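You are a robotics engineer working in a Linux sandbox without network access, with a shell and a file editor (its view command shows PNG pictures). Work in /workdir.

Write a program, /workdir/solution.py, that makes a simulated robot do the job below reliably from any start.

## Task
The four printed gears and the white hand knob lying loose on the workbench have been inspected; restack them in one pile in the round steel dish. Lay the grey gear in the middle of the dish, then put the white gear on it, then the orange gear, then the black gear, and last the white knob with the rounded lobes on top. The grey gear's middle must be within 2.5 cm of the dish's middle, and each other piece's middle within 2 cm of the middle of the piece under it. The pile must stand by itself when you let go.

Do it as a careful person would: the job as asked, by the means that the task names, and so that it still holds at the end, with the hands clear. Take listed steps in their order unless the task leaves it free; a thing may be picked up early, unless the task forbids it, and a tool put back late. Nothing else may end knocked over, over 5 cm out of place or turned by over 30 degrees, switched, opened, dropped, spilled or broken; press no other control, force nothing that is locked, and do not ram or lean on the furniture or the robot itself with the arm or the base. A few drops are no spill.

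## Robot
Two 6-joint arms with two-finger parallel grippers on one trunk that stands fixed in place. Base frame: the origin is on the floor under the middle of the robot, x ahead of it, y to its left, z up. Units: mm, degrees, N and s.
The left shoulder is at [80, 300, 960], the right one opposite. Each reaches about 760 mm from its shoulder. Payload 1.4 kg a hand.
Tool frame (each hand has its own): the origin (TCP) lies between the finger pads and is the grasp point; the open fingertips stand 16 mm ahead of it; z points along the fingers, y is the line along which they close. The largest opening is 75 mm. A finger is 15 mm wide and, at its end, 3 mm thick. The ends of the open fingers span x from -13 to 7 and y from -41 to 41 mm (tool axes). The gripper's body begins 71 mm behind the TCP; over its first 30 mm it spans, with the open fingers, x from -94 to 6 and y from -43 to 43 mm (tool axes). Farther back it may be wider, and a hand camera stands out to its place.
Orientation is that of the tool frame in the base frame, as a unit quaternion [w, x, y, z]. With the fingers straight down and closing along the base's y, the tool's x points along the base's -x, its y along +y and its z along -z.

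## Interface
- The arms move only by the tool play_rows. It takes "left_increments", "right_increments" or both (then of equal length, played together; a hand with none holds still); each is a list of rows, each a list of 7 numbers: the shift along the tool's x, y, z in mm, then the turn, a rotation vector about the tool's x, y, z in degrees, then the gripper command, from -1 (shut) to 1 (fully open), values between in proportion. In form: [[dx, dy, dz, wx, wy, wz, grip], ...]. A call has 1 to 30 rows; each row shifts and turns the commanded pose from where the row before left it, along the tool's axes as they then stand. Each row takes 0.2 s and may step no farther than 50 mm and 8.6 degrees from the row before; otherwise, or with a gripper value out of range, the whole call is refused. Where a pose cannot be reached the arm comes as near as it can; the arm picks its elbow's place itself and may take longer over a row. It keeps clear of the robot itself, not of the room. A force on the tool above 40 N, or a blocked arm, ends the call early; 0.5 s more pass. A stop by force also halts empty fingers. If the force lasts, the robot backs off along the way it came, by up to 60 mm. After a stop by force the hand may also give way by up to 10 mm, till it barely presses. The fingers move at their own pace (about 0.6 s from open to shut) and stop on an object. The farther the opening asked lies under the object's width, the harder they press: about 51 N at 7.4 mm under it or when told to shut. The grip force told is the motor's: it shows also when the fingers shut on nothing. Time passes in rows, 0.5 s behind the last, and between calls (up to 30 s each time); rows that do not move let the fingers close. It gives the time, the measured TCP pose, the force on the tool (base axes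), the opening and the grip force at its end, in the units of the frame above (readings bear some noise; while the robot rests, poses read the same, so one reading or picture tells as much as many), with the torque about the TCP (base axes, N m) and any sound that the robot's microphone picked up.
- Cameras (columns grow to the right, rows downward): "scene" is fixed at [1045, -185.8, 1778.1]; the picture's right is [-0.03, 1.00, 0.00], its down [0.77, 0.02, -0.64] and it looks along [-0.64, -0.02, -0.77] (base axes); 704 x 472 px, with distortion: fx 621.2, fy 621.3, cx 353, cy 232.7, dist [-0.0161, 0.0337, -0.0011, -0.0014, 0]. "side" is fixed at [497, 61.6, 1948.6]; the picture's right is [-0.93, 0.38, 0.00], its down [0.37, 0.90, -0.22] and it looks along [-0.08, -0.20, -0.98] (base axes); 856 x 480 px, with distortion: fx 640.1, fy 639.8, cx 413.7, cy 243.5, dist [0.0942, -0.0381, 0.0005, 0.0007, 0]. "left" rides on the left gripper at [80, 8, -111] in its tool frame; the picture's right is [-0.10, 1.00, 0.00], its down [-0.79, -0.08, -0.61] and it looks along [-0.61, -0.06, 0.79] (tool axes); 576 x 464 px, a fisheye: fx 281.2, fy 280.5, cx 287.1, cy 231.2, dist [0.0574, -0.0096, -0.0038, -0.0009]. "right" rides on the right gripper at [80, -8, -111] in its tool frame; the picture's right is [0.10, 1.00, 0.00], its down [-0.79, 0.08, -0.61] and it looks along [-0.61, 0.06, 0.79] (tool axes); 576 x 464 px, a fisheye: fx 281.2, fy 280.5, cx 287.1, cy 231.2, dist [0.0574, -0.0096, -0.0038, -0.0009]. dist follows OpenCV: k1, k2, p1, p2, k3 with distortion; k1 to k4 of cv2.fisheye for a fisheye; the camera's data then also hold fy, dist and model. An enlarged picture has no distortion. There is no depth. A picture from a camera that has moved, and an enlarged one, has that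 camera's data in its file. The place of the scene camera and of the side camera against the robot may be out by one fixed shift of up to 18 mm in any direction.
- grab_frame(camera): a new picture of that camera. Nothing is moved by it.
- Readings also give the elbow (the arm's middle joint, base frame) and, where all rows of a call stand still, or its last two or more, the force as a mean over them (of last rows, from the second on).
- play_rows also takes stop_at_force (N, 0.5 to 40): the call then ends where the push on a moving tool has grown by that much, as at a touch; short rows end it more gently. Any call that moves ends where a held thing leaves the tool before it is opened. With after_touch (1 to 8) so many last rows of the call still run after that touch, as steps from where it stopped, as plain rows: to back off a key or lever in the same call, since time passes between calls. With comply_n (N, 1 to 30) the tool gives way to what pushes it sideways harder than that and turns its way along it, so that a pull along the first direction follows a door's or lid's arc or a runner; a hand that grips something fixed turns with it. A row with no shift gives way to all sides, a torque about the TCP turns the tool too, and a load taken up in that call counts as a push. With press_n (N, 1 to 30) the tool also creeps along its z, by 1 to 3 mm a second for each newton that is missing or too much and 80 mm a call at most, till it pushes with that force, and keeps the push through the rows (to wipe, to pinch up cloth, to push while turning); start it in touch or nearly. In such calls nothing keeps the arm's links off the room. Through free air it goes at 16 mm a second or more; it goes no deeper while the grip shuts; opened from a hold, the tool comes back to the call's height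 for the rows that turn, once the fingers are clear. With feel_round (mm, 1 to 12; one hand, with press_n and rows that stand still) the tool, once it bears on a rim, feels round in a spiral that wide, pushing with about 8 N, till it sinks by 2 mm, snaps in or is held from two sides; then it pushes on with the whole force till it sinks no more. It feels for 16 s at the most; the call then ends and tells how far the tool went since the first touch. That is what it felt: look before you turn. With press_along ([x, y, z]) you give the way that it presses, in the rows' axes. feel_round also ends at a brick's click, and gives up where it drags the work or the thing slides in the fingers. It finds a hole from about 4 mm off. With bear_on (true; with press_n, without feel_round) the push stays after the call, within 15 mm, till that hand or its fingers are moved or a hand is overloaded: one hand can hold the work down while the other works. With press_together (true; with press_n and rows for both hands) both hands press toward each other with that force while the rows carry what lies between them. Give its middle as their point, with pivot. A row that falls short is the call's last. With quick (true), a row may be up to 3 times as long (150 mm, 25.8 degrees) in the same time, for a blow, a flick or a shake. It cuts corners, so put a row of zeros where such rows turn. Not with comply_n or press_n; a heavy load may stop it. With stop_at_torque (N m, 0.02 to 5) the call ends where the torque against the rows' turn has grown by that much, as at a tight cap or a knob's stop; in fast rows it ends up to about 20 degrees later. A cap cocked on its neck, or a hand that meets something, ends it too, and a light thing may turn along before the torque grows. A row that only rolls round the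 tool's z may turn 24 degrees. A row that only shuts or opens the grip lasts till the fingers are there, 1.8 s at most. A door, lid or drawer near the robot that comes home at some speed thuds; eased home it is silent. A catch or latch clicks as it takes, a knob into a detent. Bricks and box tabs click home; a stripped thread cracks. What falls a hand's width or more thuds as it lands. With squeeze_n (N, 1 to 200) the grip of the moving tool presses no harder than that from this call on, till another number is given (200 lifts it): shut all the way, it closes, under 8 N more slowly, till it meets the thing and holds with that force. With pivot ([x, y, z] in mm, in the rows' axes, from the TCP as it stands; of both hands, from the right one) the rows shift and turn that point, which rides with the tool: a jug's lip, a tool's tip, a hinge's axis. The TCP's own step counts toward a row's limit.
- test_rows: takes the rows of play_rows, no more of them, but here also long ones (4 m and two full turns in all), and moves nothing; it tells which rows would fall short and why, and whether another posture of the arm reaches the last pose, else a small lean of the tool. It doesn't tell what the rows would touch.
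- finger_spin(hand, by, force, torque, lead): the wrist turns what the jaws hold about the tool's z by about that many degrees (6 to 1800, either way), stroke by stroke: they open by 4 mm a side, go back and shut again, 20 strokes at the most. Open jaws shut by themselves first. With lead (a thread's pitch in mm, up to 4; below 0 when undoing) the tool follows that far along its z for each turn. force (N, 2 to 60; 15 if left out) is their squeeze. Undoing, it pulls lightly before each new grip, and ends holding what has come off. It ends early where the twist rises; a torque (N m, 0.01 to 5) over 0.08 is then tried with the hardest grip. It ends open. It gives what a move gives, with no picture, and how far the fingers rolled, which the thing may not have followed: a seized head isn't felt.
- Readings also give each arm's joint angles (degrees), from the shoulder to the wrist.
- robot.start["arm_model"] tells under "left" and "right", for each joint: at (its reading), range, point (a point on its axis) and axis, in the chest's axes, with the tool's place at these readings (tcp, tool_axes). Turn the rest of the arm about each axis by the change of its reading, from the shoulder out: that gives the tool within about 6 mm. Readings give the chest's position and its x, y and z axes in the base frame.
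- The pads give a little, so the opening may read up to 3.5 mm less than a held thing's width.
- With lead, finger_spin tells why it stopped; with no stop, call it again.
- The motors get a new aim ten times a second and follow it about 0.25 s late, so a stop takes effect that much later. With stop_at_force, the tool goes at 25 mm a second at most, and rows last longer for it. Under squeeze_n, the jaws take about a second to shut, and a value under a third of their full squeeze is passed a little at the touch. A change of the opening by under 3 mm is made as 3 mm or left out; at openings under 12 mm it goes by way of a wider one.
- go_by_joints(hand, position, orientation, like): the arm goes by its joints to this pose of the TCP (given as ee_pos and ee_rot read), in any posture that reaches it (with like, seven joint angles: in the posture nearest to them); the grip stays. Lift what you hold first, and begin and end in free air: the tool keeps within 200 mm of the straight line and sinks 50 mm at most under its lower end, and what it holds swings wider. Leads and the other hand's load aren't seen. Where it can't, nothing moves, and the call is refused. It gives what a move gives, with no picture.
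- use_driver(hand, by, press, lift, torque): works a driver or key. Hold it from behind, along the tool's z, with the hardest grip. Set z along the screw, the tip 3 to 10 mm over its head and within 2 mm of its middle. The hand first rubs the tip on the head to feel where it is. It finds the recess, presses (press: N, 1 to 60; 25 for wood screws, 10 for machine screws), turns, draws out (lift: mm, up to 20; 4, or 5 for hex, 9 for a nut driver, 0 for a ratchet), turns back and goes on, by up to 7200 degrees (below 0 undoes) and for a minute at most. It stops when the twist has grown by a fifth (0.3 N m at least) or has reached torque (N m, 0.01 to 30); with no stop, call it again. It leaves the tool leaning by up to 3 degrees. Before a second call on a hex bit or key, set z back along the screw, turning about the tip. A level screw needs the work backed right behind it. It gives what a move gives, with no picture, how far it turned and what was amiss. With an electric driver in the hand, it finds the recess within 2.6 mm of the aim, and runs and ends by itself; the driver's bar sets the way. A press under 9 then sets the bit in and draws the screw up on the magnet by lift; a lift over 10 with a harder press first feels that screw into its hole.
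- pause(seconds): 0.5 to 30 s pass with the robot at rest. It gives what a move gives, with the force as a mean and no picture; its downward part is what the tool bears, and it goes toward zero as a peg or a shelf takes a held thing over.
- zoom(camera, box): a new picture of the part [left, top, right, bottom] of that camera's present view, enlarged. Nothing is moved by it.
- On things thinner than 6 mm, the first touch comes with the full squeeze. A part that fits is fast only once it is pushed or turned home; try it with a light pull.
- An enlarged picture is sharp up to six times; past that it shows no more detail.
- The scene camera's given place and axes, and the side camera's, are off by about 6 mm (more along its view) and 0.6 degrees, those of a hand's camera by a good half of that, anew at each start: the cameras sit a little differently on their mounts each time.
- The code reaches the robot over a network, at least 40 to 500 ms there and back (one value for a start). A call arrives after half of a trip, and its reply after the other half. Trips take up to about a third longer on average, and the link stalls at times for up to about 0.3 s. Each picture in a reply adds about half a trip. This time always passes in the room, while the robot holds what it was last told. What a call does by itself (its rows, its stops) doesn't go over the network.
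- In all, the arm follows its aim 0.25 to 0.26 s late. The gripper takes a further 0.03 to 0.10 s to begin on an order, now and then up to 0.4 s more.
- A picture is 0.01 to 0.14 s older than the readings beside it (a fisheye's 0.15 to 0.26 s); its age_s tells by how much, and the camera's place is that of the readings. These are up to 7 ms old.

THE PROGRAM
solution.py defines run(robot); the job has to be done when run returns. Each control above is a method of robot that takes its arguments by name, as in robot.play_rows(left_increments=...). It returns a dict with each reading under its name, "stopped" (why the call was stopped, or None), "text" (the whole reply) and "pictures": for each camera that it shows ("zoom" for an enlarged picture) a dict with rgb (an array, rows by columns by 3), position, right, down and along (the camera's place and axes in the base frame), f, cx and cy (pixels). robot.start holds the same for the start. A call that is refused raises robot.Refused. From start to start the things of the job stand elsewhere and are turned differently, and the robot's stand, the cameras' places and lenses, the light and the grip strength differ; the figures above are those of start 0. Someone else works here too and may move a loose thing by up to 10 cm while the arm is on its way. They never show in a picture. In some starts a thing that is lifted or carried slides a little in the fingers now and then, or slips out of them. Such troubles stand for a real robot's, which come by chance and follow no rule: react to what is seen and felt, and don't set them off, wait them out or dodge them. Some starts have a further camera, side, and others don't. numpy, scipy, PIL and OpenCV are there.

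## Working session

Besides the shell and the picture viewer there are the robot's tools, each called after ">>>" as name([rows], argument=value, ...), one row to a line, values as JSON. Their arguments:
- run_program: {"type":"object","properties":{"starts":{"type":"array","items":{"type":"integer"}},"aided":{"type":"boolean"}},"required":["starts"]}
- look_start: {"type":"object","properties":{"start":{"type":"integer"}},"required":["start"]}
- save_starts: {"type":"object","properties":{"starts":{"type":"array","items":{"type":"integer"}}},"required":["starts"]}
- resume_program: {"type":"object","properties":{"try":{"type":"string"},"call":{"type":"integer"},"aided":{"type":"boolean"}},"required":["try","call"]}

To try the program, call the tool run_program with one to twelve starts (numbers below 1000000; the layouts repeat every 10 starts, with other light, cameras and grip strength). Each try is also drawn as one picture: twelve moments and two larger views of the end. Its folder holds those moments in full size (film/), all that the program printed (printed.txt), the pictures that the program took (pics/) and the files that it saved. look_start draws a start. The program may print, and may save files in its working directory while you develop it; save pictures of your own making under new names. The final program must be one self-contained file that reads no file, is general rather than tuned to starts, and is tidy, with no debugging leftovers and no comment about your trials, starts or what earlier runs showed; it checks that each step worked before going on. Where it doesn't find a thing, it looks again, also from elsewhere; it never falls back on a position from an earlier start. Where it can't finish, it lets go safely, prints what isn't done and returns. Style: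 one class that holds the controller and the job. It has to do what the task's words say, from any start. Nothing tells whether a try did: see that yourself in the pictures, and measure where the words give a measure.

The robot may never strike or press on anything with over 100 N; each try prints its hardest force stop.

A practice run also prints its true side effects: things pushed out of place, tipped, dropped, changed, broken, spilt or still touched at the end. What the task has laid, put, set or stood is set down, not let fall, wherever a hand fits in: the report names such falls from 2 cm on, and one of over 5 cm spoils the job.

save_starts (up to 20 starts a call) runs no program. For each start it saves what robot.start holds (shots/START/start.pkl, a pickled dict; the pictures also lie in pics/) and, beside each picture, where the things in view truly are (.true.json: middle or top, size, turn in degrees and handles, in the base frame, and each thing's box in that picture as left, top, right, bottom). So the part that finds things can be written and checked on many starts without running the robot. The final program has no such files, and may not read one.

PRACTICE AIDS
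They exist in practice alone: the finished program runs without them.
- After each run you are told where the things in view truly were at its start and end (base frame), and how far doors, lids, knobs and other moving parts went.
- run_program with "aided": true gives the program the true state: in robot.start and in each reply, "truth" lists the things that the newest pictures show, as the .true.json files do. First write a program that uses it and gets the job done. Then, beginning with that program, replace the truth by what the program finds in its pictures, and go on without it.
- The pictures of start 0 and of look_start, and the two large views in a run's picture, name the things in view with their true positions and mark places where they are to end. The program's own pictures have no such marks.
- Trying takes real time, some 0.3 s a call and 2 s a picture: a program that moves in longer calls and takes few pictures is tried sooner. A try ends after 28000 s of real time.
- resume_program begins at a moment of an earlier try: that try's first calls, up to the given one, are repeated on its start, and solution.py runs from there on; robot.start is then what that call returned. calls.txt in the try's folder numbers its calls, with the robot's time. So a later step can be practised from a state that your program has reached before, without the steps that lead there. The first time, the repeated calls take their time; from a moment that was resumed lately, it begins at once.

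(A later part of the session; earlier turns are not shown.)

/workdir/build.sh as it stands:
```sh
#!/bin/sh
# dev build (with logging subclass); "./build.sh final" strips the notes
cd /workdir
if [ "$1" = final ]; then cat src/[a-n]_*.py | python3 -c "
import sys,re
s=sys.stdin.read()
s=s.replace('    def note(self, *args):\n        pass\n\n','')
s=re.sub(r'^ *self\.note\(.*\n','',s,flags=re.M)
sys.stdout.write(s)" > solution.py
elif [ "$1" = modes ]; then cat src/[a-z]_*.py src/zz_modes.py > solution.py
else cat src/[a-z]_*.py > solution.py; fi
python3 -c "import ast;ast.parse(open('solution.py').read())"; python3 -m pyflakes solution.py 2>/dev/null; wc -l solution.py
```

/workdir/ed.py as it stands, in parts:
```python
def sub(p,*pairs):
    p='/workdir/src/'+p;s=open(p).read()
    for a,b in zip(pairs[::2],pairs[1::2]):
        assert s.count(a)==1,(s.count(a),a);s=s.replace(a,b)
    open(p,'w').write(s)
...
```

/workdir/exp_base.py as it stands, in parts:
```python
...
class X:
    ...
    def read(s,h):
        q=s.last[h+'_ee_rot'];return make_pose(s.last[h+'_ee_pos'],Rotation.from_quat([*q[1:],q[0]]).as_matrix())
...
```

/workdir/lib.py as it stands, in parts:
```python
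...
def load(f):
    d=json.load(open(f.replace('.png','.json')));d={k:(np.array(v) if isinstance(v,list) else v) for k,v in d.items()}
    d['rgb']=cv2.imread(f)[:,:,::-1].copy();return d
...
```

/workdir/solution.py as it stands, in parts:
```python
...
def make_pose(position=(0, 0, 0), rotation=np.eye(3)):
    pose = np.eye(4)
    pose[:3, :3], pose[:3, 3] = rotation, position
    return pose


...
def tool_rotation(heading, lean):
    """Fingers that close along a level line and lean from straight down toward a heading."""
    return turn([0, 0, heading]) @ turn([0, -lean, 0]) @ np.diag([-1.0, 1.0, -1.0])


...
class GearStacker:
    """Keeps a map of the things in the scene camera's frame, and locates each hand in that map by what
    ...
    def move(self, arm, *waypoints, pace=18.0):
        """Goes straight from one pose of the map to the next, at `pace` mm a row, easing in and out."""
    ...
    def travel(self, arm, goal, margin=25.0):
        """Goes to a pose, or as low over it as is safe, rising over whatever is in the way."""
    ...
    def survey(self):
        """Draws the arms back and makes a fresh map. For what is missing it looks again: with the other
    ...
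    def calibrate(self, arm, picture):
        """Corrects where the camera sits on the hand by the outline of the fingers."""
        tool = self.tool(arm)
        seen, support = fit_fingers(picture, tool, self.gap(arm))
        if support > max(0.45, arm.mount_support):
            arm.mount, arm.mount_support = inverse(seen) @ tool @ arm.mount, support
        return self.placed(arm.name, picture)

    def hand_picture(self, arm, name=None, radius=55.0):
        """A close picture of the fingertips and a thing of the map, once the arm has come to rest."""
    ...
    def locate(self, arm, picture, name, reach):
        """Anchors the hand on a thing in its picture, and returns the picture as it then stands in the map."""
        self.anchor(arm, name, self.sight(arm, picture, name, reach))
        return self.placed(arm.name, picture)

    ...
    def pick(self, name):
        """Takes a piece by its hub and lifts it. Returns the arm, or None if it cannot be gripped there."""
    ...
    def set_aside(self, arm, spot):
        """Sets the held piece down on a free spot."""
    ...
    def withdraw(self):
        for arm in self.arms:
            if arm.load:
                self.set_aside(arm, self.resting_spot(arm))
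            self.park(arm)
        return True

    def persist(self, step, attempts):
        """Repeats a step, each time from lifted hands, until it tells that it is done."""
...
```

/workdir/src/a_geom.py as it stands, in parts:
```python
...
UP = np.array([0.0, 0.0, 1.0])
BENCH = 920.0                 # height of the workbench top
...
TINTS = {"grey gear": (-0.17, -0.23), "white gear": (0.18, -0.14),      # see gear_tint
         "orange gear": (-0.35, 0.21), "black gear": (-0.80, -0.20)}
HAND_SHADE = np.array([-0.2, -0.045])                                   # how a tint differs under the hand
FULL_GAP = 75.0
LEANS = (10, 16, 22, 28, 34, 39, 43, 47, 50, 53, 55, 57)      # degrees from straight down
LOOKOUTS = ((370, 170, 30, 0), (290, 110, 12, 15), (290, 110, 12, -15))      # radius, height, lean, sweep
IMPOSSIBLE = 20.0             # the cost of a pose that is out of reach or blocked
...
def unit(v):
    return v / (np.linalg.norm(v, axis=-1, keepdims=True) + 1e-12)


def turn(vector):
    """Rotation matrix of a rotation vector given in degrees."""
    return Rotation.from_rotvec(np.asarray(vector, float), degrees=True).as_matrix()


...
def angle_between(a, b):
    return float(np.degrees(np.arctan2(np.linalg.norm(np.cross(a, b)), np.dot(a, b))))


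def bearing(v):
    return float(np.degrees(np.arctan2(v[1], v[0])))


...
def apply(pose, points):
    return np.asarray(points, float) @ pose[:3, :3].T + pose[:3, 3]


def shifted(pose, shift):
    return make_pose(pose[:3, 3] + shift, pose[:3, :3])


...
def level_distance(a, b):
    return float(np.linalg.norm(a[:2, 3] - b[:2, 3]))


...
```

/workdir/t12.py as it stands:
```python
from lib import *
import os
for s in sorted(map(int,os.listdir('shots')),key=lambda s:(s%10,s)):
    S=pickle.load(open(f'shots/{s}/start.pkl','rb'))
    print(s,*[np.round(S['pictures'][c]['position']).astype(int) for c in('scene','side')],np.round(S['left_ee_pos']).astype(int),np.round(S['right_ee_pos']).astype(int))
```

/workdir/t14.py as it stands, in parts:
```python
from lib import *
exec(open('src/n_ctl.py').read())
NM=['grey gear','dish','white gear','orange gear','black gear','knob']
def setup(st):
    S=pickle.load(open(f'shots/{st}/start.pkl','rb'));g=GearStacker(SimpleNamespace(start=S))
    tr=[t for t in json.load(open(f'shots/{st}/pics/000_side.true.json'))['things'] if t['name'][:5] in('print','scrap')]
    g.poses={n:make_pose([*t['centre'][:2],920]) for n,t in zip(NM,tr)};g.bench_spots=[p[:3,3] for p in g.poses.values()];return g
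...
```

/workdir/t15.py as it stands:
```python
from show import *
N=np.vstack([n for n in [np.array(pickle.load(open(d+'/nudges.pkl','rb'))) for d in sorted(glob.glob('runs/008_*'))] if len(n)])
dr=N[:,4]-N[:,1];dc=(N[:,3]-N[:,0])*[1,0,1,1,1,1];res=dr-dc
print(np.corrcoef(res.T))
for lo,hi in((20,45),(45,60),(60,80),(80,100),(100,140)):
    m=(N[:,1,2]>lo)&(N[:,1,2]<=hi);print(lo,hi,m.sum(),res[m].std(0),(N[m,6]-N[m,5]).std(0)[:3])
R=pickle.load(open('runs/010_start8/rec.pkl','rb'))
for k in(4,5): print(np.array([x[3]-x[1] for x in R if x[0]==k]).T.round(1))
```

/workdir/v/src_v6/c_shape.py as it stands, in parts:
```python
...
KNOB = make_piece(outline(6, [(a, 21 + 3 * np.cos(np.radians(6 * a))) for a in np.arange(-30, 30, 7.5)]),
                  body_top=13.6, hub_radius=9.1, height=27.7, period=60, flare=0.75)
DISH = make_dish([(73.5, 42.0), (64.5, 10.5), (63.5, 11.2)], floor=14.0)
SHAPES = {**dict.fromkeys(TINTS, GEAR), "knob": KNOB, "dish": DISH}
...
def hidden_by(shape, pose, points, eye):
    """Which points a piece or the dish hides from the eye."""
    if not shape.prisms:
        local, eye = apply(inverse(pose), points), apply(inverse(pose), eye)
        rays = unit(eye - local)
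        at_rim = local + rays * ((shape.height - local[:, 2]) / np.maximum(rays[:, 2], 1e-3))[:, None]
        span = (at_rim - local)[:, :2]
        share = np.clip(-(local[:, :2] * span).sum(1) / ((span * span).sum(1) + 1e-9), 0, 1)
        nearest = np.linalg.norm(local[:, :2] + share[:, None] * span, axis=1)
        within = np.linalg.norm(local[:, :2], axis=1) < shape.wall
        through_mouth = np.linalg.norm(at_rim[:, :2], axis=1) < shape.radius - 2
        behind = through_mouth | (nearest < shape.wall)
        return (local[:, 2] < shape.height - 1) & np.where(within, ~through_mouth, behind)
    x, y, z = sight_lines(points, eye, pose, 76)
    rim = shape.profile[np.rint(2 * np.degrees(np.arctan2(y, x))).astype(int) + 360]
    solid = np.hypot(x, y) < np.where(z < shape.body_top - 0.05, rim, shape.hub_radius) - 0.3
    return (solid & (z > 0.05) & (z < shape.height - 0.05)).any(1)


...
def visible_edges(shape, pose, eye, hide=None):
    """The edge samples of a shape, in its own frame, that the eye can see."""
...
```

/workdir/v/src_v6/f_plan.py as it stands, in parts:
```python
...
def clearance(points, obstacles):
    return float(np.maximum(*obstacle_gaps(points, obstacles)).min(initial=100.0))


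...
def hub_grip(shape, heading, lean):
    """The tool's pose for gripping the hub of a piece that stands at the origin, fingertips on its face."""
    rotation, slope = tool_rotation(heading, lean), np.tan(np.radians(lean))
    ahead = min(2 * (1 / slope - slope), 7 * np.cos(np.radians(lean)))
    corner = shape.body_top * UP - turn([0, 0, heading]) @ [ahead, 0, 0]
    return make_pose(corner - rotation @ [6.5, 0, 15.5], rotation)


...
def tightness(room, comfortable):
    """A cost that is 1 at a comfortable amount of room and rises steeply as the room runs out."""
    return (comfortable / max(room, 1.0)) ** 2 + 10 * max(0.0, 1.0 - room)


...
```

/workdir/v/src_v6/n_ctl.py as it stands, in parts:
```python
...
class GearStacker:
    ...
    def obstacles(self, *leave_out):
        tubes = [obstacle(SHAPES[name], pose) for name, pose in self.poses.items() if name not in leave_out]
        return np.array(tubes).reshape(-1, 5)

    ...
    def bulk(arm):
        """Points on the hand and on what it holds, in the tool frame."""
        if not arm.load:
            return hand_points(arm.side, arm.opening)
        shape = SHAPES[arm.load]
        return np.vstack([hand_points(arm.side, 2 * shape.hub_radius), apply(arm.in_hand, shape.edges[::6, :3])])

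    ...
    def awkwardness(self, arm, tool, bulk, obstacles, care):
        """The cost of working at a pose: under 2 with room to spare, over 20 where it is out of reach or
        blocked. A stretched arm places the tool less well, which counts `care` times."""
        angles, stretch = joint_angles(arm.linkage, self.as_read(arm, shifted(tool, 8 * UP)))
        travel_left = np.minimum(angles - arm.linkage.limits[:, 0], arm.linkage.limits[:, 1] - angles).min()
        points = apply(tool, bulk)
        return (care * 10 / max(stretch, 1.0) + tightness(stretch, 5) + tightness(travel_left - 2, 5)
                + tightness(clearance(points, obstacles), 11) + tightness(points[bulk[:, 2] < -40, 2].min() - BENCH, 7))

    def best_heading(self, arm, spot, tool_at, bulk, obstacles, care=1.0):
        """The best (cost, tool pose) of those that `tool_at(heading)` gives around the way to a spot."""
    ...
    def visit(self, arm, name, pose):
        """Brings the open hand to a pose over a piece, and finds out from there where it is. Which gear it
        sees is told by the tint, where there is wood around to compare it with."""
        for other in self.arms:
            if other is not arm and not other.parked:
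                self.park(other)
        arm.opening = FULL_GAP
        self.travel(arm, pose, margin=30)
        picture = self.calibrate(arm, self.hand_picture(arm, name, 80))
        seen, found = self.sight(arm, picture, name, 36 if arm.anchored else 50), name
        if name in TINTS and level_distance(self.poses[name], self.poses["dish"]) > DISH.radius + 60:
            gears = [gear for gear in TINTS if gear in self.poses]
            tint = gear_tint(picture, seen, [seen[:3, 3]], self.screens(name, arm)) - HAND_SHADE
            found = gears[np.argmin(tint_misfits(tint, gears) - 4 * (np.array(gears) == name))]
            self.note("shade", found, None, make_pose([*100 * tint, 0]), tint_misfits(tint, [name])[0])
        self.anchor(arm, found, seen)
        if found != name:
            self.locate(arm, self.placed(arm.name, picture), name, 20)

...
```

View /workdir/v/m.png

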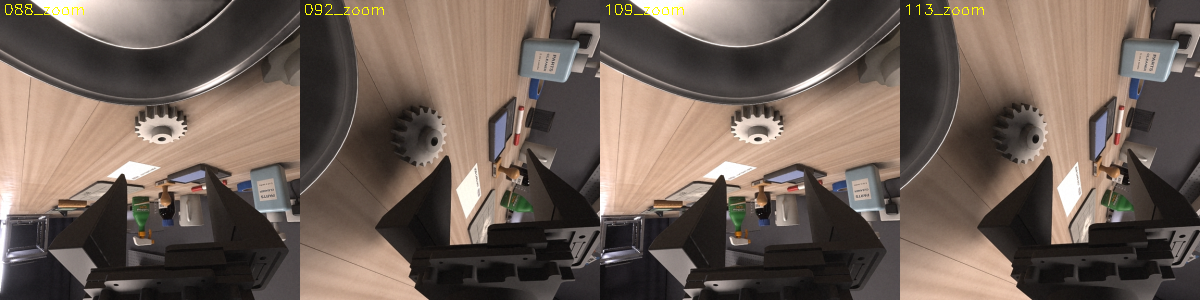

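```bash
cd /workdir; python3 - <<'E'
from ed import *
sub('n_ctl.py','''        if name in TINTS and level_distance(self.poses[name], self.poses["dish"]) > DISH.radius + 60:
            gears = [gear for gear in TINTS if gear in self.poses]
''','''        gears = [gear for gear in TINTS if gear in self.poses and gear not in self.pile
                 and (gear == name or level_distance(self.poses[gear], seen) < 45)]
        if name in gears and len(gears) > 1:
''','''Which gear it
        sees is told by the tint, where there is wood around to compare it with."""''','''Where the gear
        that it sees might as well be a neighbour, the tint decides."""''')
E
./build.sh; cat t14.py; nproc
```

```text
1433 solution.py
from lib import *
exec(open('src/n_ctl.py').read())
NM=['grey gear','dish','white gear','orange gear','black gear','knob']
def setup(st):
    S=pickle.load(open(f'shots/{st}/start.pkl','rb'));g=GearStacker(SimpleNamespace(start=S))
    tr=[t for t in json.load(open(f'shots/{st}/pics/000_side.true.json'))['things'] if t['name'][:5] in('print','scrap')]
    g.poses={n:make_pose([*t['centre'][:2],920]) for n,t in zip(NM,tr)};g.bench_spots=[p[:3,3] for p in g.poses.values()];return g
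def sim(g):
    out='';ok=True
    for k in range(10):
        if len(g.pile)==5: return out,ok
        n=ORDER[len(g.pile)];spot=g.pile_top()[1];c,a,T=g.plan_grip(n,g.arms)
        if c>IMPOSSIBLE/2:
            c2,a,T=g.plan_press(n,g.arms);sp=g.plan_slide(n,a,T) if c2<5*IMPOSSIBLE else None
            out+=f" | {n[:2]} DRAG({c:.0f}) {a.name[0]} {c2:.1f} l{angle_between(T[:3,2],-UP):.0f} r{np.linalg.norm((g.poses[n][:3,3]-a.linkage.column)[:2]):.0f} {None if sp is None else (sp-g.poses[n][:3,3])[:2].round()}"
            if sp is None: return out,False
            g.poses[n]=make_pose(sp);continue
        a.load=n;a.in_hand=inverse(T)@g.poses.pop(n);d=g.plan_release(a,spot,2)[0]
        out+=f" | {a.name[0]} {c:.1f}/{d:.1f} l{angle_between(T[:3,2],-UP):.0f} h{wrap(bearing(T[:3,2])-bearing(T[:3,3]-a.linkage.column)):.0f}"
        if d>min(g.stacking_costs(n).values())+REGRIP_COST:
            c,sp=g.handiest(n,g.free_spots(n),lambda s:g.plan_release(a,s)[0])
            if c<d: g.poses[n]=make_pose(sp);a.load=None;out+=' RELAY';continue
        a.load=None
        if d>IMPOSSIBLE: return out,False
        g.poses[n]=make_pose(spot);g.pile.append(n)
    return out,False
if __name__=='__main__':
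  if len(sys.argv)<2:
    for st in range(10):
        t0=time.time();print(st,*sim(setup(st)),round(time.time()-t0,1))
  else:
    rng=np.random.default_rng(int(sys.argv[1]));bad=0;N=int(sys.argv[2]);nd=nr=0
    for i in range(N):
        g=setup(i%10)
        while 1:
            n=NM[rng.integers(6)];P=shifted(g.poses[n],turn([0,0,rng.uniform(-70,70)])@[rng.uniform(50,100),0,0])
            if all(level_distance(P,p)>SHAPES[n].radius+SHAPES[m].radius+5 for m,p in g.poses.items() if m!=n): break
        g.poses[n]=P;g.bench_spots.append(P[:2,3]);o,ok=sim(g);bad+=not ok;nd+='DRAG' in o;nr+='RELAY' in o
        if not ok: print(i%10,n,P[:2,3].round(),o[-70:])
    print('bad',bad,'drag',nd,'relay',nr,'of',N)
2
```

>>> run_program(starts=[533403], aided=true)

```text
start 533403: the program ran to its end; ended at 326 s after 198 calls; force stops 0; side effects: none; picture: runs/020_start533403/film.png
truly, at the start (base frame, mm): printed gear middle [544.0, 165.0, 931.0], turned 146.0 degrees; scrap dish middle [479.0, 312.0, 941.0], turned 57.0 degrees; printed gear middle [697.0, 304.0, 931.0], turned 139.0 degrees; printed gear middle [559.0, 523.0, 931.0], turned 38.0 degrees; printed gear middle [672.0, 63.0, 931.0], turned -78.0 degrees; printed knob middle [617.0, 406.0, 934.0], turned 140.0 degrees
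truly, at the end (base frame, mm): printed gear middle [478.0, 313.0, 945.0], turned 163.0 degrees; scrap dish middle [479.0, 312.0, 941.0], turned 57.0 degrees; printed gear middle [479.0, 313.0, 967.0], turned 163.0 degrees; printed gear middle [481.0, 313.0, 989.0], turned 15.0 degrees; printed gear middle [482.0, 314.0, 1011.0], turned -54.0 degrees; printed knob middle [483.0, 314.0, 1036.0], turned 154.0 degrees
truly, parts that move: top bench drawer slides from 0 (shut) to 380 (open) mm: 0 at the start, 0 to 0 on the way, 0 at the end; middle bench drawer slides from 0 (shut) to 380 (open) mm: 0 at the start, 0 to 0 on the way, 0 at the end; cleaner pump slides from 0 (shut) to 13 (open) mm: -0 at the start, -0 to -0 on the way, -0 at the end
Done: the pile stands in the dish.
pile 5 calls 198
```

>>> save_starts(starts=[533403])

```text
shots/533403: start.pkl, pics/000_scene.true.json, pics/000_right.true.json, pics/000_left.true.json, pics/000_side.true.json
```

```bash
cd /workdir; ./build.sh; python3 - <<'E'
import pickle,json,numpy as np
S=pickle.load(open('shots/533403/start.pkl','rb'))
m=json.loads(json.dumps(S['arm_model'],default=lambda a:a.tolist()))
open('solution.py','a').write(f'''
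_run=run
def run(robot):
    st=dict(robot.pause(seconds=.5));st['arm_model']={m!r}
    st['pictures']={{c:robot.grab_frame(camera=c)['pictures'][c] for c in('scene','left','right')}}
    _run(SimpleNamespace(start=st,Refused=robot.Refused,**{{k:getattr(robot,k) for k in('play_rows','zoom','grab_frame','go_by_joints','pause')}}))
''')
E
```

```text
1433 solution.py
```

>>> resume_program(try="019_start533403", call=76, aided=true)

```text
start 533403: the program ran to its end; ended at 639 s after 283 calls; force stops 0; side effects: none; picture: runs/022_start533403/film.png
truly, at the start (base frame, mm): printed gear middle [544.0, 165.0, 931.0], turned 146.0 degrees; scrap dish middle [479.0, 312.0, 941.0], turned 57.0 degrees; printed gear middle [697.0, 304.0, 931.0], turned 139.0 degrees; printed gear middle [559.0, 523.0, 931.0], turned 38.0 degrees; printed gear middle [672.0, 63.0, 931.0], turned -78.0 degrees; printed knob middle [617.0, 406.0, 934.0], turned 140.0 degrees
truly, at the end (base frame, mm): printed gear middle [540.0, 303.0, 945.0], turned 162.0 degrees; scrap dish middle [541.0, 304.0, 941.0], turned 55.0 degrees; printed gear middle [540.0, 303.0, 967.0], turned 114.0 degrees; printed gear middle [540.0, 303.0, 989.0], turned 13.0 degrees; printed gear middle [542.0, 303.0, 1011.0], turned -55.0 degrees; printed knob middle [541.0, 303.0, 1036.0], turned 165.0 degrees
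truly, parts that move: top bench drawer slides from 0 (shut) to 380 (open) mm: 0 at the start, 0 to 0 on the way, 0 at the end; middle bench drawer slides from 0 (shut) to 380 (open) mm: 0 at the start, 0 to 0 on the way, 0 at the end; cleaner pump slides from 0 (shut) to 13 (open) mm: -0 at the start, -0 to -0 on the way, -0 at the end
Setback: the white gear is not where it was.
Done: the pile stands in the dish.
pile 5 calls 279
```

```bash
cd /workdir; grep "plan\|slide\|SETBACK\|TRUTH\|locate white\|relay\|direct" runs/022_start533403/log.txt | cut -c1-135 | head -32; cat show.py | head -20
```

```text
6 153 TRUTH [(538, 305, 945, 0), (541, 304, 941, 0), (697, 304, 931, 0), (559, 523, 931, 0), (672, 63, 931, 0), (617, 406, 934, 0)]
12 153 plan grey gear [519.6 304.7 962.7] 0.52 lean 28 head 1 
15 171 plan grey gear [519.6 304.7 962.7] 0.54 lean 28 head 1 
31 196 direct grey gear [0. 0. 0.] 0.56  
49 222 plan white gear [678.4 307.  947.3] 17.08 lean 47 head -11 
52 229 locate white gear [684.  304.1 922.9] 0.72 d [-0.8 -1.6  2.9] tilt [ 0.8 -0. ] #18
52 229 plan white gear [678.4 307.  947.3] 17.08 lean 47 head -11 
55 241 locate white gear [677.9 300.4 923.4] 0.64 d [-7.  -5.3  3.4] tilt [-0.3  1.2] #19
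55 241 plan white gear [676.1 294.9 946.4] 1.15 lean 64 head 37 
59 250 locate white gear [685.1 305.7 920.2] 0.55 d [0.2 0.1 0.2] tilt [ 0.1 -0. ] #20
61 254 slide white gear [-34.2 -41.6   0. ] 0.0  
63 260 plan white gear [645.1 264.4 948.1] 1.99 lean 39 head -3 
66 267 locate white gear [657.4 274.1 916.4] 0.72 d [ 6.7 10.1 -3.6] tilt [-0.3 -0.6] #21
66 267 plan white gear [645.1 264.4 948.1] 2.0 lean 39 head -3 
70 276 locate white gear [650.8 264.6 919.7] 0.63 d [ 0.2  0.6 -0.3] tilt [ 0.3 -0.1] #22
77 284 locate white gear [641.  265.5 923.6] 0.53 d [-9.6  1.5  3.6] tilt [ 0.8 -1.5] #23
84 293 locate white gear [654.1 261.8 918.7] 0.31 d [ 3.5 -2.2 -1.3] tilt [-2.6 -0.2] #24
93 305 locate white gear [653.  266.2 917.4] 0.31 d [ 2.3  2.1 -2.6] tilt [-3.2 -2.7] #25
104 318 locate white gear [653.2 263.7 918.7] 0.18 d [ 2.6 -0.4 -1.3] tilt [-1.  -0.5] #26
104 318 SETBACK RuntimeError: the white gear is not where it was
105 318 TRUTH [(540, 303, 945, 0), (541, 304, 941, 0), (684, 272, 931, 0), (559, 523, 931, 0), (672, 63, 931, 0), (617, 406, 934, 0)]
111 331 TRUTH [(540, 303, 945, 0), (541, 304, 941, 0), (684, 272, 931, 0), (559, 523, 931, 0), (672, 63, 931, 0), (617, 406, 934, 0)]
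115 331 plan white gear [666.2 274.  948.1] 1.26 lean 39 head -2 
118 354 locate white gear [668.9 269.  917.8] 0.64 d [-2.9 -4.7 -2.2] tilt [4.8 4.5] #33
118 354 plan white gear [665.7 269.7 946.5] 3.25 lean 53 head 34 
122 365 locate white gear [669.8 272.8 921.6] 0.6 d [-1.9 -0.9  1.6] tilt [-0.9 -0.6] #34
129 373 locate white gear [671.6 275.3 920.1] 0.54 d [-0.2  1.6  0.1] tilt [ 0.2 -0. ] #35
134 380 direct white gear [0. 0. 0.] 0.38  
163 427 locate white gear [524.6 302.4 955.7] 0.69 d [ 0.3  0.1 -0.3] tilt [0.3 0.2] #45
163 427 plan orange gear [537.4 521.7 948.1] 0.22 lean 39 head 25 
166 435 plan orange gear [537.4 521.7 948.1] 0.21 lean 39 head 25 
182 460 direct orange gear [0. 0. 0.] 0.32  
from lib import *
# show.py rundir idx...  -> v/m.png
def notes(d):
    N=pickle.load(open(glob.glob(f'/workdir/runs/{d}/**/notes.pkl',recursive=True)[0],'rb'))
    for e in N: e['pic']['rgb']=cv2.imdecode(e['pic']['rgb'],1)
    return N
def dn(e,i,W=330):
    S=SHAPES[e['name']];half=S.radius*1.7
    v=aimed_view(e['pic'],middle(S,e['pose']),half,W/2/half);im=np.ascontiguousarray((255*(v['rgb'][:,:,::-1]/255)**.7).astype(np.uint8))
    for p in project(v,apply(e['pose'],e['edges'][:,:3])): cv2.circle(im,(int(p[0]*16),int(p[1]*16)),8,(0,0,255),-1,cv2.LINE_AA,4)
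    cv2.putText(im,f"{i} {e['tag']} {e['name']} {e['support']:.2f}",(3,14),0,.45,(0,255,255),1);return cv2.resize(im,(W,W))
if __name__=='__main__':
    N=notes(sys.argv[1]);I=[]
    for a in sys.argv[2:]:
        I+=list(range(len(N))[slice(*[int(x) if x else None for x in a.split(':')])]) if ':' in a else [int(a)]
    sheet([dn(N[i],i) for i in I],min(4,len(I)))
```

```bash
cd /workdir; awk '$1>=66 && $1<=93' runs/022_start533403/log.txt | cut -c1-125 | sed 's/  */ /g' | head -34; python3 show.py 022_start533403 22 23 24 26
```

```text
66 267 fingers None [0. 0.1 0. ] 0.75 
66 267 locate white gear [657.4 274.1 916.4] 0.72 d [ 6.7 10.1 -3.6] tilt [-0.3 -0.6] #21
66 267 plan white gear [645.1 264.4 948.1] 2.0 lean 39 head -3 
67 273 move left [634.6 264.9 984.1] err [-4.7 -2.4 10.5 -0. -1. 0.1]
68 274 move left [645.1 264.4 970.1] err [-4.6 -2.2 6.2 0. -0.6 0. ]
70 276 locate white gear [650.8 264.6 919.7] 0.63 d [ 0.2 0.6 -0.3] tilt [ 0.3 -0.1] #22
71 278 nudge [ 4.6 2.4 -7.6] got [ 5.4 1.8 -14.7] F [-11.0, -0.5, -3.7] J3 35.0
72 279 nudge [-0.7 0.5 -7.5] got [-0.8 0.9 -7. ] F [4.7, -0.5, 2.3] J3 36.2
73 280 nudge [-0. -0.2 -4. ] got [0.4 0. 0.3] F [1.1, 0.6, 0.6] J3 36.1
74 282 nudge [-0.3 -0.2 -4.1] got [-0.3 -0.2 -6.6] F [-6.8, -0.7, -2.2] J3 37.3
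75 283 nudge [-0.1 -0.1 -2.4] got [ 1.9 -0.7 -0.6] F [-0.9, -0.2, 0.4] J3 37.8
77 284 locate white gear [641. 265.5 923.6] 0.53 d [-9.6 1.5 3.6] tilt [ 0.8 -1.5] #23
77 284 grip white gear [20.3 0.9 15.5] 0.05 
78 287 nudge [ 0. 0. 17.] got [-1.7 0.4 14.7] F [10.4, 0.5, 2.9] J3 34.7
79 288 nudge [-10.4 0.9 2.9] got [-10.3 1.1 1. ] F [9.1, -0.1, 1.4] J3 33.7
80 290 nudge [-0.1 -0.2 -6.6] got [-1.3 0.1 -4. ] F [-11.3, 0.6, -2.6] J3 33.9
81 291 nudge [ 1. -0.3 -4.6] got [ 0.8 -0.4 -6.1] F [6.0, -1.2, 1.9] J3 35.0
82 292 nudge [ 0.3 0.1 -3. ] got [ 0.8 -0.2 -4.1] F [5.7, 0.0, 1.3] J3 35.7
84 293 locate white gear [654.1 261.8 918.7] 0.31 d [ 3.5 -2.2 -1.3] tilt [-2.6 -0.2] #24
84 293 grip white gear [ 8.4 -1.6 27.5] 0.75 
87 299 nudge [ 0. 0. 17.] got [ 2. -0.9 24.2] F [10.8, -0.9, 2.9] J3 32.4
88 300 nudge [ 2.6 -0.9 -1.3] got [ 1.2 -2.3 -1.1] F [-1.4, 0.1, -1.3] J3 32.6
89 302 nudge [ 1.4 1.4 -0.7] got [ 1. 1.9 -0.2] F [-7.0, 0.0, -2.7] J3 32.8
90 303 nudge [ 0.3 -0.4 -9. ] got [ 1.2 -0.1 -13.1] F [-6.1, -0.3, -2.3] J3 35.3
91 304 nudge [-0.7 -0.4 -3. ] got [-0.5 -0.1 -5.7] F [-2.9, -0.6, -1.0] J3 37.6
93 305 locate white gear [653. 266.2 917.4] 0.31 d [ 2.3 2.1 -2.6] tilt [-3.2 -2.7] #25
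93 305 grip white gear [11.1 2.1 28. ] 0.7 
```

View /workdir/v/m.png

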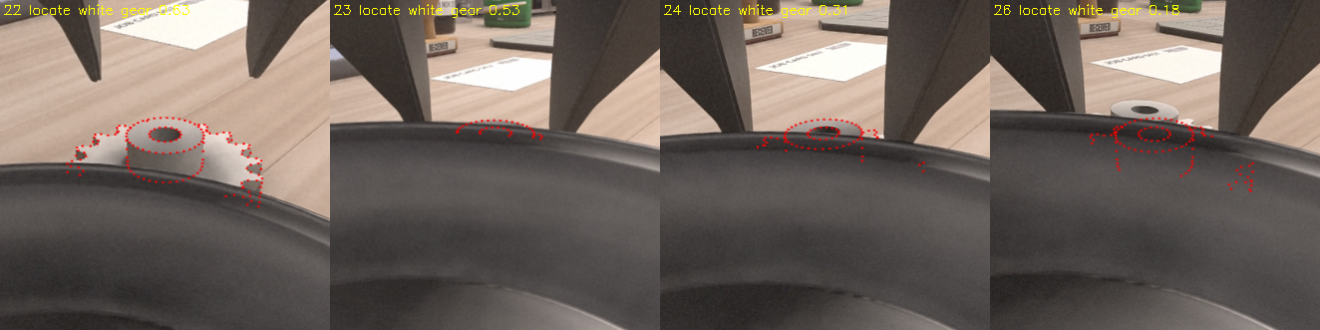

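```bash
cd /workdir; python3 - <<'E'
from ed import *
sub('n_ctl.py','''        """The cost of working at a pose: under 2 with room to spare, over 20 where it is out of reach or
        blocked. A stretched arm places the tool less well, which counts `care` times."""''','''        """The cost of working at a pose: under 2 with room to spare, over 20 where it is out of reach, blocked,
        or hidden from the hand's camera. A stretched arm places the tool less well, which counts `care` times."""''',
'''        points = apply(tool, bulk)
''','''        points, line_of_sight = apply(tool, bulk), apply(tool, np.linspace(arm.mount[:3, 3], FINGERTIP, 20))
        tall = obstacles[obstacles[:, 4] > BENCH + KNOB.height + 5]
''','''tightness(points[bulk[:, 2] < -40, 2].min() - BENCH, 7))
''','''tightness(points[bulk[:, 2] < -40, 2].min() - BENCH, 7)
                + tightness(clearance(line_of_sight, tall), 5))
''')
sub('f_plan.py','rotation @ [6.5, 0, 15.5]','rotation @ FINGERTIP')
sub('a_geom.py','FULL_GAP = 75.0\n','FULL_GAP = 75.0\nFINGERTIP = np.array([6.5, 0.0, 15.5])                        # the fingers\' lowest corner, in the tool frame\n')
s=open('t14.py').read()
s=s.replace("exec(open('src/n_ctl.py').read())","""import os
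src=open('src/n_ctl.py').read()
if os.environ.get('OLD'): src=src.replace('tightness(clearance(line_of_sight, tall), 5)','0')
exec(src);wrap=lambda a:(a+180)%360-180
def vis(g,a,T,n,P=None):
    P=g.poses[n] if P is None else P;eye=(T@a.mount)[:3,3];e=visible_edges(SHAPES[n],P,eye);p=apply(P,e[:,:3]);h=np.zeros(len(p),bool)
    for m,Q in g.poses.items():
        if m!=n: h|=hidden_by(SHAPES[m],Q,p,eye)
    g.vis=min(getattr(g,'vis',1),1-h.mean());return 1-h.mean()""")
s=s.replace("            if sp is None: return","            vis(g,a,shifted(T,18*UP),n)\n            if sp is None: return").replace("        a.load=n;","        vis(g,a,T,n);a.load=n;")
s=s.replace("n=NM[rng.integers(6)];","n=NM[rng.integers(6)] if len(sys.argv)<4 else 'dish';").replace("g.bench_spots.append(P[:2,3])","g.bench_spots.append(P[:3,3])").replace("nr+='RELAY' in o","nr+='RELAY' in o;VV.append(getattr(g,'vis',1))").replace("nd=nr=0","nd=nr=0;VV=[]").replace("'of',N)","'of',N,'least visible',np.sort(VV)[:14].round(2).tolist())")
open('t15.py','w').write(s)
E
./build.sh; export OMP_NUM_THREADS=1; (OLD=1 python3 t15.py 1 100 d > v/o1.txt; OLD=1 python3 t15.py >v/o0.txt)& python3 t15.py 1 100 d > v/o2.txt;python3 t15.py >v/o3.txt; wait; cat v/o1.txt v/o2.txt; for f in o0 o3; do sed 's/ [0-9.]*\/[0-9.]*//g;s/ [0-9.]*$//' v/$f.txt > v/$f.s; done; diff v/o0.s v/o3.s
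```

```text
1436 solution.py
bad 0 drag 5 relay 0 of 100 least visible [0.0, 0.0, 0.0, 0.0, 0.04, 0.04, 0.05, 0.08, 0.13, 0.13, 0.15, 0.27, 0.28, 0.28]
bad 0 drag 7 relay 0 of 100 least visible [0.68, 0.78, 0.79, 0.84, 0.89, 0.94, 1.0, 1.0, 1.0, 1.0, 1.0, 1.0, 1.0, 1.0]
1,2c1,2
< 0  | r l28 h0 | r l34 h12 | r l39 h-24 | r l50 h0 | l l50 h0 True
< 1  | r l39 h0 | l l47 h-24 | l l34 h0 | r l55 h0 | l l50 h0 True
---
> 0  | r l28 h0 | r l34 h12 | l l47 h0 | r l50 h0 | l l50 h0 True
> 1  | r l34 h0 | l l47 h-24 | l l34 h0 | r l55 h0 | l l50 h0 True
5,10c5,10
< 4  | r l28 h0 | r l39 h0 | r l34 h-12 | r l43 h0 | r l47 h24 True
< 5  | r l28 h0 | r l28 h0 | r l47 h0 | r l50 h0 | r l39 h-24 True
< 6  | r l28 h12 | r l28 h0 | r l28 h-12 | r l43 h0 | r l43 h-12 True
< 7  | r l34 h12 | r l39 h12 | r l34 h-12 | r l53 h0 | r l55 h-24 True
< 8  | r l34 h0 | r l47 h12 | r l43 h-12 | r l43 h0 | r l53 h-12 True
< 9  | r l28 h0 | r l39 h0 | r l28 h0 | r l47 h0 | l l50 h0 True
---
> 4  | r l22 h0 | r l39 h0 | r l34 h-12 | r l43 h0 | r l47 h24 True
> 5  | r l22 h0 | r l28 h0 | r l47 h0 | r l50 h0 | r l39 h-24 True
> 6  | r l22 h12 | r l28 h0 | r l28 h-12 | r l43 h0 | r l43 h-12 True
> 7  | r l28 h12 | r l39 h12 | r l34 h-12 | r l53 h0 | r l55 h-24 True
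> 8  | r l28 h0 | r l47 h12 | r l43 h-12 | r l43 h0 | r l53 h-12 True
> 9  | r l28 h0 | r l39 h0 | l l47 h0 | r l47 h0 | l l50 h0 True
```

```bash
cd /workdir; grep -c line_of_sight src/n_ctl.py; cp -r src v/src_v7; export OMP_NUM_THREADS=1; (python3 t15.py 2 100 > v/o1.txt)& python3 t15.py 3 100 > v/o2.txt; wait; cat v/o1.txt v/o2.txt
./build.sh; python3 - <<'E'
import pickle,json,numpy as np
S=pickle.load(open('shots/533403/start.pkl','rb'))
m=json.loads(json.dumps(S['arm_model'],default=lambda a:a.tolist()))
open('solution.py','a').write(f'''
_run=run
def run(robot):
    st=dict(robot.pause(seconds=.5));st['arm_model']={m!r}
    st['pictures']={{c:robot.grab_frame(camera=c)['pictures'][c] for c in('scene','left','right')}}
    _run(SimpleNamespace(start=st,Refused=robot.Refused,**{{k:getattr(robot,k) for k in('play_rows','zoom','grab_frame','go_by_joints','pause')}}))
''')
E
```

```text
2
bad 0 drag 12 relay 1 of 100 least visible [0.0, 0.0, 0.0, 0.0, 0.02, 0.45, 0.66, 0.73, 0.99, 1.0, 1.0, 1.0, 1.0, 1.0]
bad 0 drag 14 relay 0 of 100 least visible [0.0, 0.0, 0.0, 0.27, 0.43, 0.47, 0.63, 0.76, 0.77, 0.83, 1.0, 1.0, 1.0, 1.0]
1436 solution.py
```

>>> resume_program(try="019_start533403", call=76, aided=true)

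```text
start 533403: the program ran to its end; ended at 537 s after 225 calls; force stops 0; side effects: none; picture: runs/023_start533403/film.png
truly, at the start (base frame, mm): printed gear middle [544.0, 165.0, 931.0], turned 146.0 degrees; scrap dish middle [479.0, 312.0, 941.0], turned 57.0 degrees; printed gear middle [697.0, 304.0, 931.0], turned 139.0 degrees; printed gear middle [559.0, 523.0, 931.0], turned 38.0 degrees; printed gear middle [672.0, 63.0, 931.0], turned -78.0 degrees; printed knob middle [617.0, 406.0, 934.0], turned 140.0 degrees
truly, at the end (base frame, mm): printed gear middle [541.0, 302.0, 945.0], turned 162.0 degrees; scrap dish middle [541.0, 304.0, 941.0], turned 55.0 degrees; printed gear middle [541.0, 302.0, 967.0], turned 123.0 degrees; printed gear middle [542.0, 301.0, 989.0], turned 13.0 degrees; printed gear middle [542.0, 301.0, 1011.0], turned -55.0 degrees; printed knob middle [542.0, 301.0, 1036.0], turned 165.0 degrees
truly, parts that move: top bench drawer slides from 0 (shut) to 380 (open) mm: 0 at the start, 0 to 0 on the way, 0 at the end; middle bench drawer slides from 0 (shut) to 380 (open) mm: 0 at the start, 0 to 0 on the way, 0 at the end; cleaner pump slides from 0 (shut) to 13 (open) mm: -0 at the start, -0 to -0 on the way, -0 at the end
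Done: the pile stands in the dish.
pile 5 calls 221
```

```bash
cd /workdir; python3 - <<'E'
s=open('t15.py').read()
s=s.replace("        if m!=n: h|=hidden_by(SHAPES[m],Q,p,eye)\n","""        if m!=n:
            k=hidden_by(SHAPES[m],Q,p,eye);h|=k
            if k.mean()>.4: print('  ',n,P[:2,3].round(),'by',m,Q[:2,3].round(),round(k.mean(),2),'eye',eye.round(),'lean %.0f'%angle_between(T[:3,2],-UP),'roll' if abs(T[2,1])>.1 else '')
""")
open('t15.py','w').write(s)
E
export OMP_NUM_THREADS=1; (python3 t15.py 2 100 > v/o1.txt)& python3 t15.py 3 100 > v/o2.txt; wait; cat v/o1.txt v/o2.txt
```

```text
   knob [673. -44.] by dish [ 419. -115.] 0.98 eye [ 543. -106.  947.] lean 55 
   knob [693. -74.] by dish [ 443. -159.] 1.0 eye [ 561. -130.  946.] lean 55 
   knob [692. -19.] by dish [ 461. -165.] 1.0 eye [563. -85. 940.] lean 57 
   knob [669. -22.] by dish [ 419. -115.] 1.0 eye [541. -89. 947.] lean 55 
   knob [662. -57.] by dish [ 389. -151.] 0.55 eye [ 532. -119.  951.] lean 53 
   knob [697. -32.] by dish [ 461. -165.] 1.0 eye [567. -94. 940.] lean 57 
bad 0 drag 12 relay 1 of 100 least visible [0.0, 0.0, 0.0, 0.0, 0.02, 0.45, 0.66, 0.73, 0.99, 1.0, 1.0, 1.0, 1.0, 1.0]
   white gear [729. 363.] by dish [479. 312.] 1.0 eye [584. 357. 943.] lean 55 
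   knob [706. -93.] by dish [ 443. -159.] 1.0 eye [ 573. -145.  946.] lean 55 
   knob [646.  -9.] by dish [ 389. -151.] 0.57 eye [521. -82. 951.] lean 53 
   knob [697. -83.] by dish [ 389. -151.] 0.53 eye [ 564. -138.  946.] lean 55 
   knob [649. -43.] by dish [ 392. -142.] 0.73 eye [ 519. -107.  951.] lean 53 
   white gear [729. 363.] by dish [479. 312.] 1.0 eye [584. 357. 943.] lean 55 
bad 0 drag 14 relay 0 of 100 least visible [0.0, 0.0, 0.0, 0.27, 0.43, 0.47, 0.63, 0.76, 0.77, 0.83, 1.0, 1.0, 1.0, 1.0]
```

```bash
cd /workdir; python3 - <<'E'
from ed import *
sub('c_shape.py','''        rays = unit(eye - local)
        at_rim = local + rays * ((shape.height - local[:, 2]) / np.maximum(rays[:, 2], 1e-3))[:, None]
''','''        rays = eye - local
        at_rim = local + rays * np.clip((shape.height - local[:, 2]) / np.maximum(rays[:, 2], 1e-3), 0, 1)[:, None]
''')
s=open('t15.py').read()
s=s.replace("def vis(","_sl=sight_lines\nhidden_by.__globals__['sight_lines']=lambda p,e,P,r:_sl(p,e,P,125)\ndef vis(")
open('t15.py','w').write(s)
E
head -12 lib.py | cut -c1-150; ./build.sh; export OMP_NUM_THREADS=1; (python3 t15.py 2 150 > v/o1.txt)& python3 t15.py 3 150 > v/o2.txt; wait; cat v/o1.txt v/o2.txt
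```

```text
import glob,pickle,json,time,sys
for _f in sorted(glob.glob('/workdir/src/[a-m]_*.py')): exec(compile(open(_f).read(),_f,'exec'))
def load(f):
    d=json.load(open(f.replace('.png','.json')));d={k:(np.array(v) if isinstance(v,list) else v) for k,v in d.items()}
    d['rgb']=cv2.imread(f)[:,:,::-1].copy();return d
def draw(pic,shape,pose,hide=None,txt='',W=400,half=None):
    half=half or shape.radius*1.45
    v=aimed_view(pic,middle(shape,pose),half,W/2/half);im=np.ascontiguousarray((255*(v['rgb'][:,:,::-1]/255)**.7).astype(np.uint8))
    px,n,l=project_edges(v,visible_edges(shape,pose,v['position'],hide),pose)
    for p in px: cv2.circle(im,(int(p[0]*16),int(p[1]*16)),10,(0,0,255),-1,cv2.LINE_AA,4)
    cv2.putText(im,txt,(3,14),0,.45,(0,255,255),1)
    return cv2.resize(im,(W,W))
1436 solution.py
bad 0 drag 19 relay 1 of 150 least visible [1.0, 1.0, 1.0, 1.0, 1.0, 1.0, 1.0, 1.0, 1.0, 1.0, 1.0, 1.0, 1.0, 1.0]
bad 0 drag 18 relay 0 of 150 least visible [0.76, 0.83, 1.0, 1.0, 1.0, 1.0, 1.0, 1.0, 1.0, 1.0, 1.0, 1.0, 1.0, 1.0]
```

```bash
cd /workdir; cp -r src v/src_v8
cat > t16.py <<'E'
from t15 import *
import re
rng=np.random.default_rng(5)
for L in map(int,sys.argv[1:]):
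    R=[]
    for i in range(22):
        g=setup(L);n='dish'
        while 1:
            d=turn([0,0,rng.uniform(-40,40)+bearing(np.mean(g.bench_spots,0)-g.poses[n][:3,3])])@[rng.uniform(55,100),0,0];P=shifted(g.poses[n],d)
            if all(level_distance(P,p)>SHAPES[n].radius+SHAPES[m].radius+10 for m,p in g.poses.items() if m!=n): break
        g.poses[n]=P;g.bench_spots.append(P[:3,3]);o,ok=sim(g)
        R.append((10*o.count('DRAG')+sum(float(a)+float(b) for a,b in re.findall(r'([\d.]+)/([\d.]+)',o)),d[:2].round().tolist()))
    print(L,max(R))
E
export OMP_NUM_THREADS=1; (python3 t16.py 1 2 4 > v/o1.txt)& python3 t16.py 6 7 9 > v/o2.txt; wait; cat v/o1.txt v/o2.txt
```

```text
1 (9.8, [74.0, -8.0])
2 (9.8, [75.0, 17.0])
4 (5.7, [92.0, -2.0])
6 (6.3, [65.0, -10.0])
7 (7.2, [55.0, -42.0])
9 (4.4, [87.0, -6.0])
```

```bash
cd /workdir; cat > src/zz_hard.py <<'E'

GREYS=[(505,-297),(544,-22),(475,-361),(544,165),(487,-319),(465,-371),(481,-325),(554,-305),(553,-346),(524,-353)]
HARD={1:('dish',74,-8),2:('dish',75,17),4:('dish',92,-2),6:('dish',65,-10),7:('dish',55,-42),0:('knob',80,-43),3:('white gear',30,57),8:('knob',58,-13),9:('knob',69,-27),5:('white gear',-8,95)}
_run=run
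def run(robot):
    g=[t for t in robot.start['truth'] if t['name']=='printed gear'][0]['centre'][:2]
    name,dx,dy=HARD[int(np.argmin(np.linalg.norm(np.array(GREYS)-g,axis=1)))];d=np.array([dx,dy,0.])
    s=GearStacker(robot)
    def arrange():
        s.survey()
        if name=='dish':
            c=s.poses['dish'][:3,3];arm=min(s.arms,key=lambda a:np.linalg.norm(a.linkage.column-c))
            R=tool_rotation(bearing(c-arm.linkage.column),18)
            s.travel(arm,make_pose(c+90*UP,R));s.locate(arm,s.calibrate(arm,s.hand_picture(arm,'dish',80)),'dish',40)
            arm.opening=0.;s.move(arm,make_pose(c+46*UP+30*unit(d),R),pace=8)
            s.move(arm,make_pose(c+44*UP+55*unit(d)+d,R),pace=5);s.move(arm,make_pose(c+46*UP+30*unit(d)+d,R),make_pose(c+120*UP+d,R))
            s.poses['dish']=shifted(s.poses['dish'],d)
        else:
            spot=s.poses[name][:3,3]+d;s.set_aside(s.pick(name),spot)
        return s.withdraw()
    print('arranged',s.persist(arrange,3))
    st=dict(robot.pause(seconds=.5));st['arm_model']=robot.start['arm_model']
    st['pictures']={c:robot.grab_frame(camera=c)['pictures'][c] for c in robot.start['pictures']}
    _run(SimpleNamespace(start=st,Refused=robot.Refused,**{k:getattr(robot,k) for k in('play_rows','zoom','grab_frame','go_by_joints','pause')}))
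E
./build.sh; cat src/zz_hard.py >> solution.py; python3 -c "import solution"
```

```text
1436 solution.py
```

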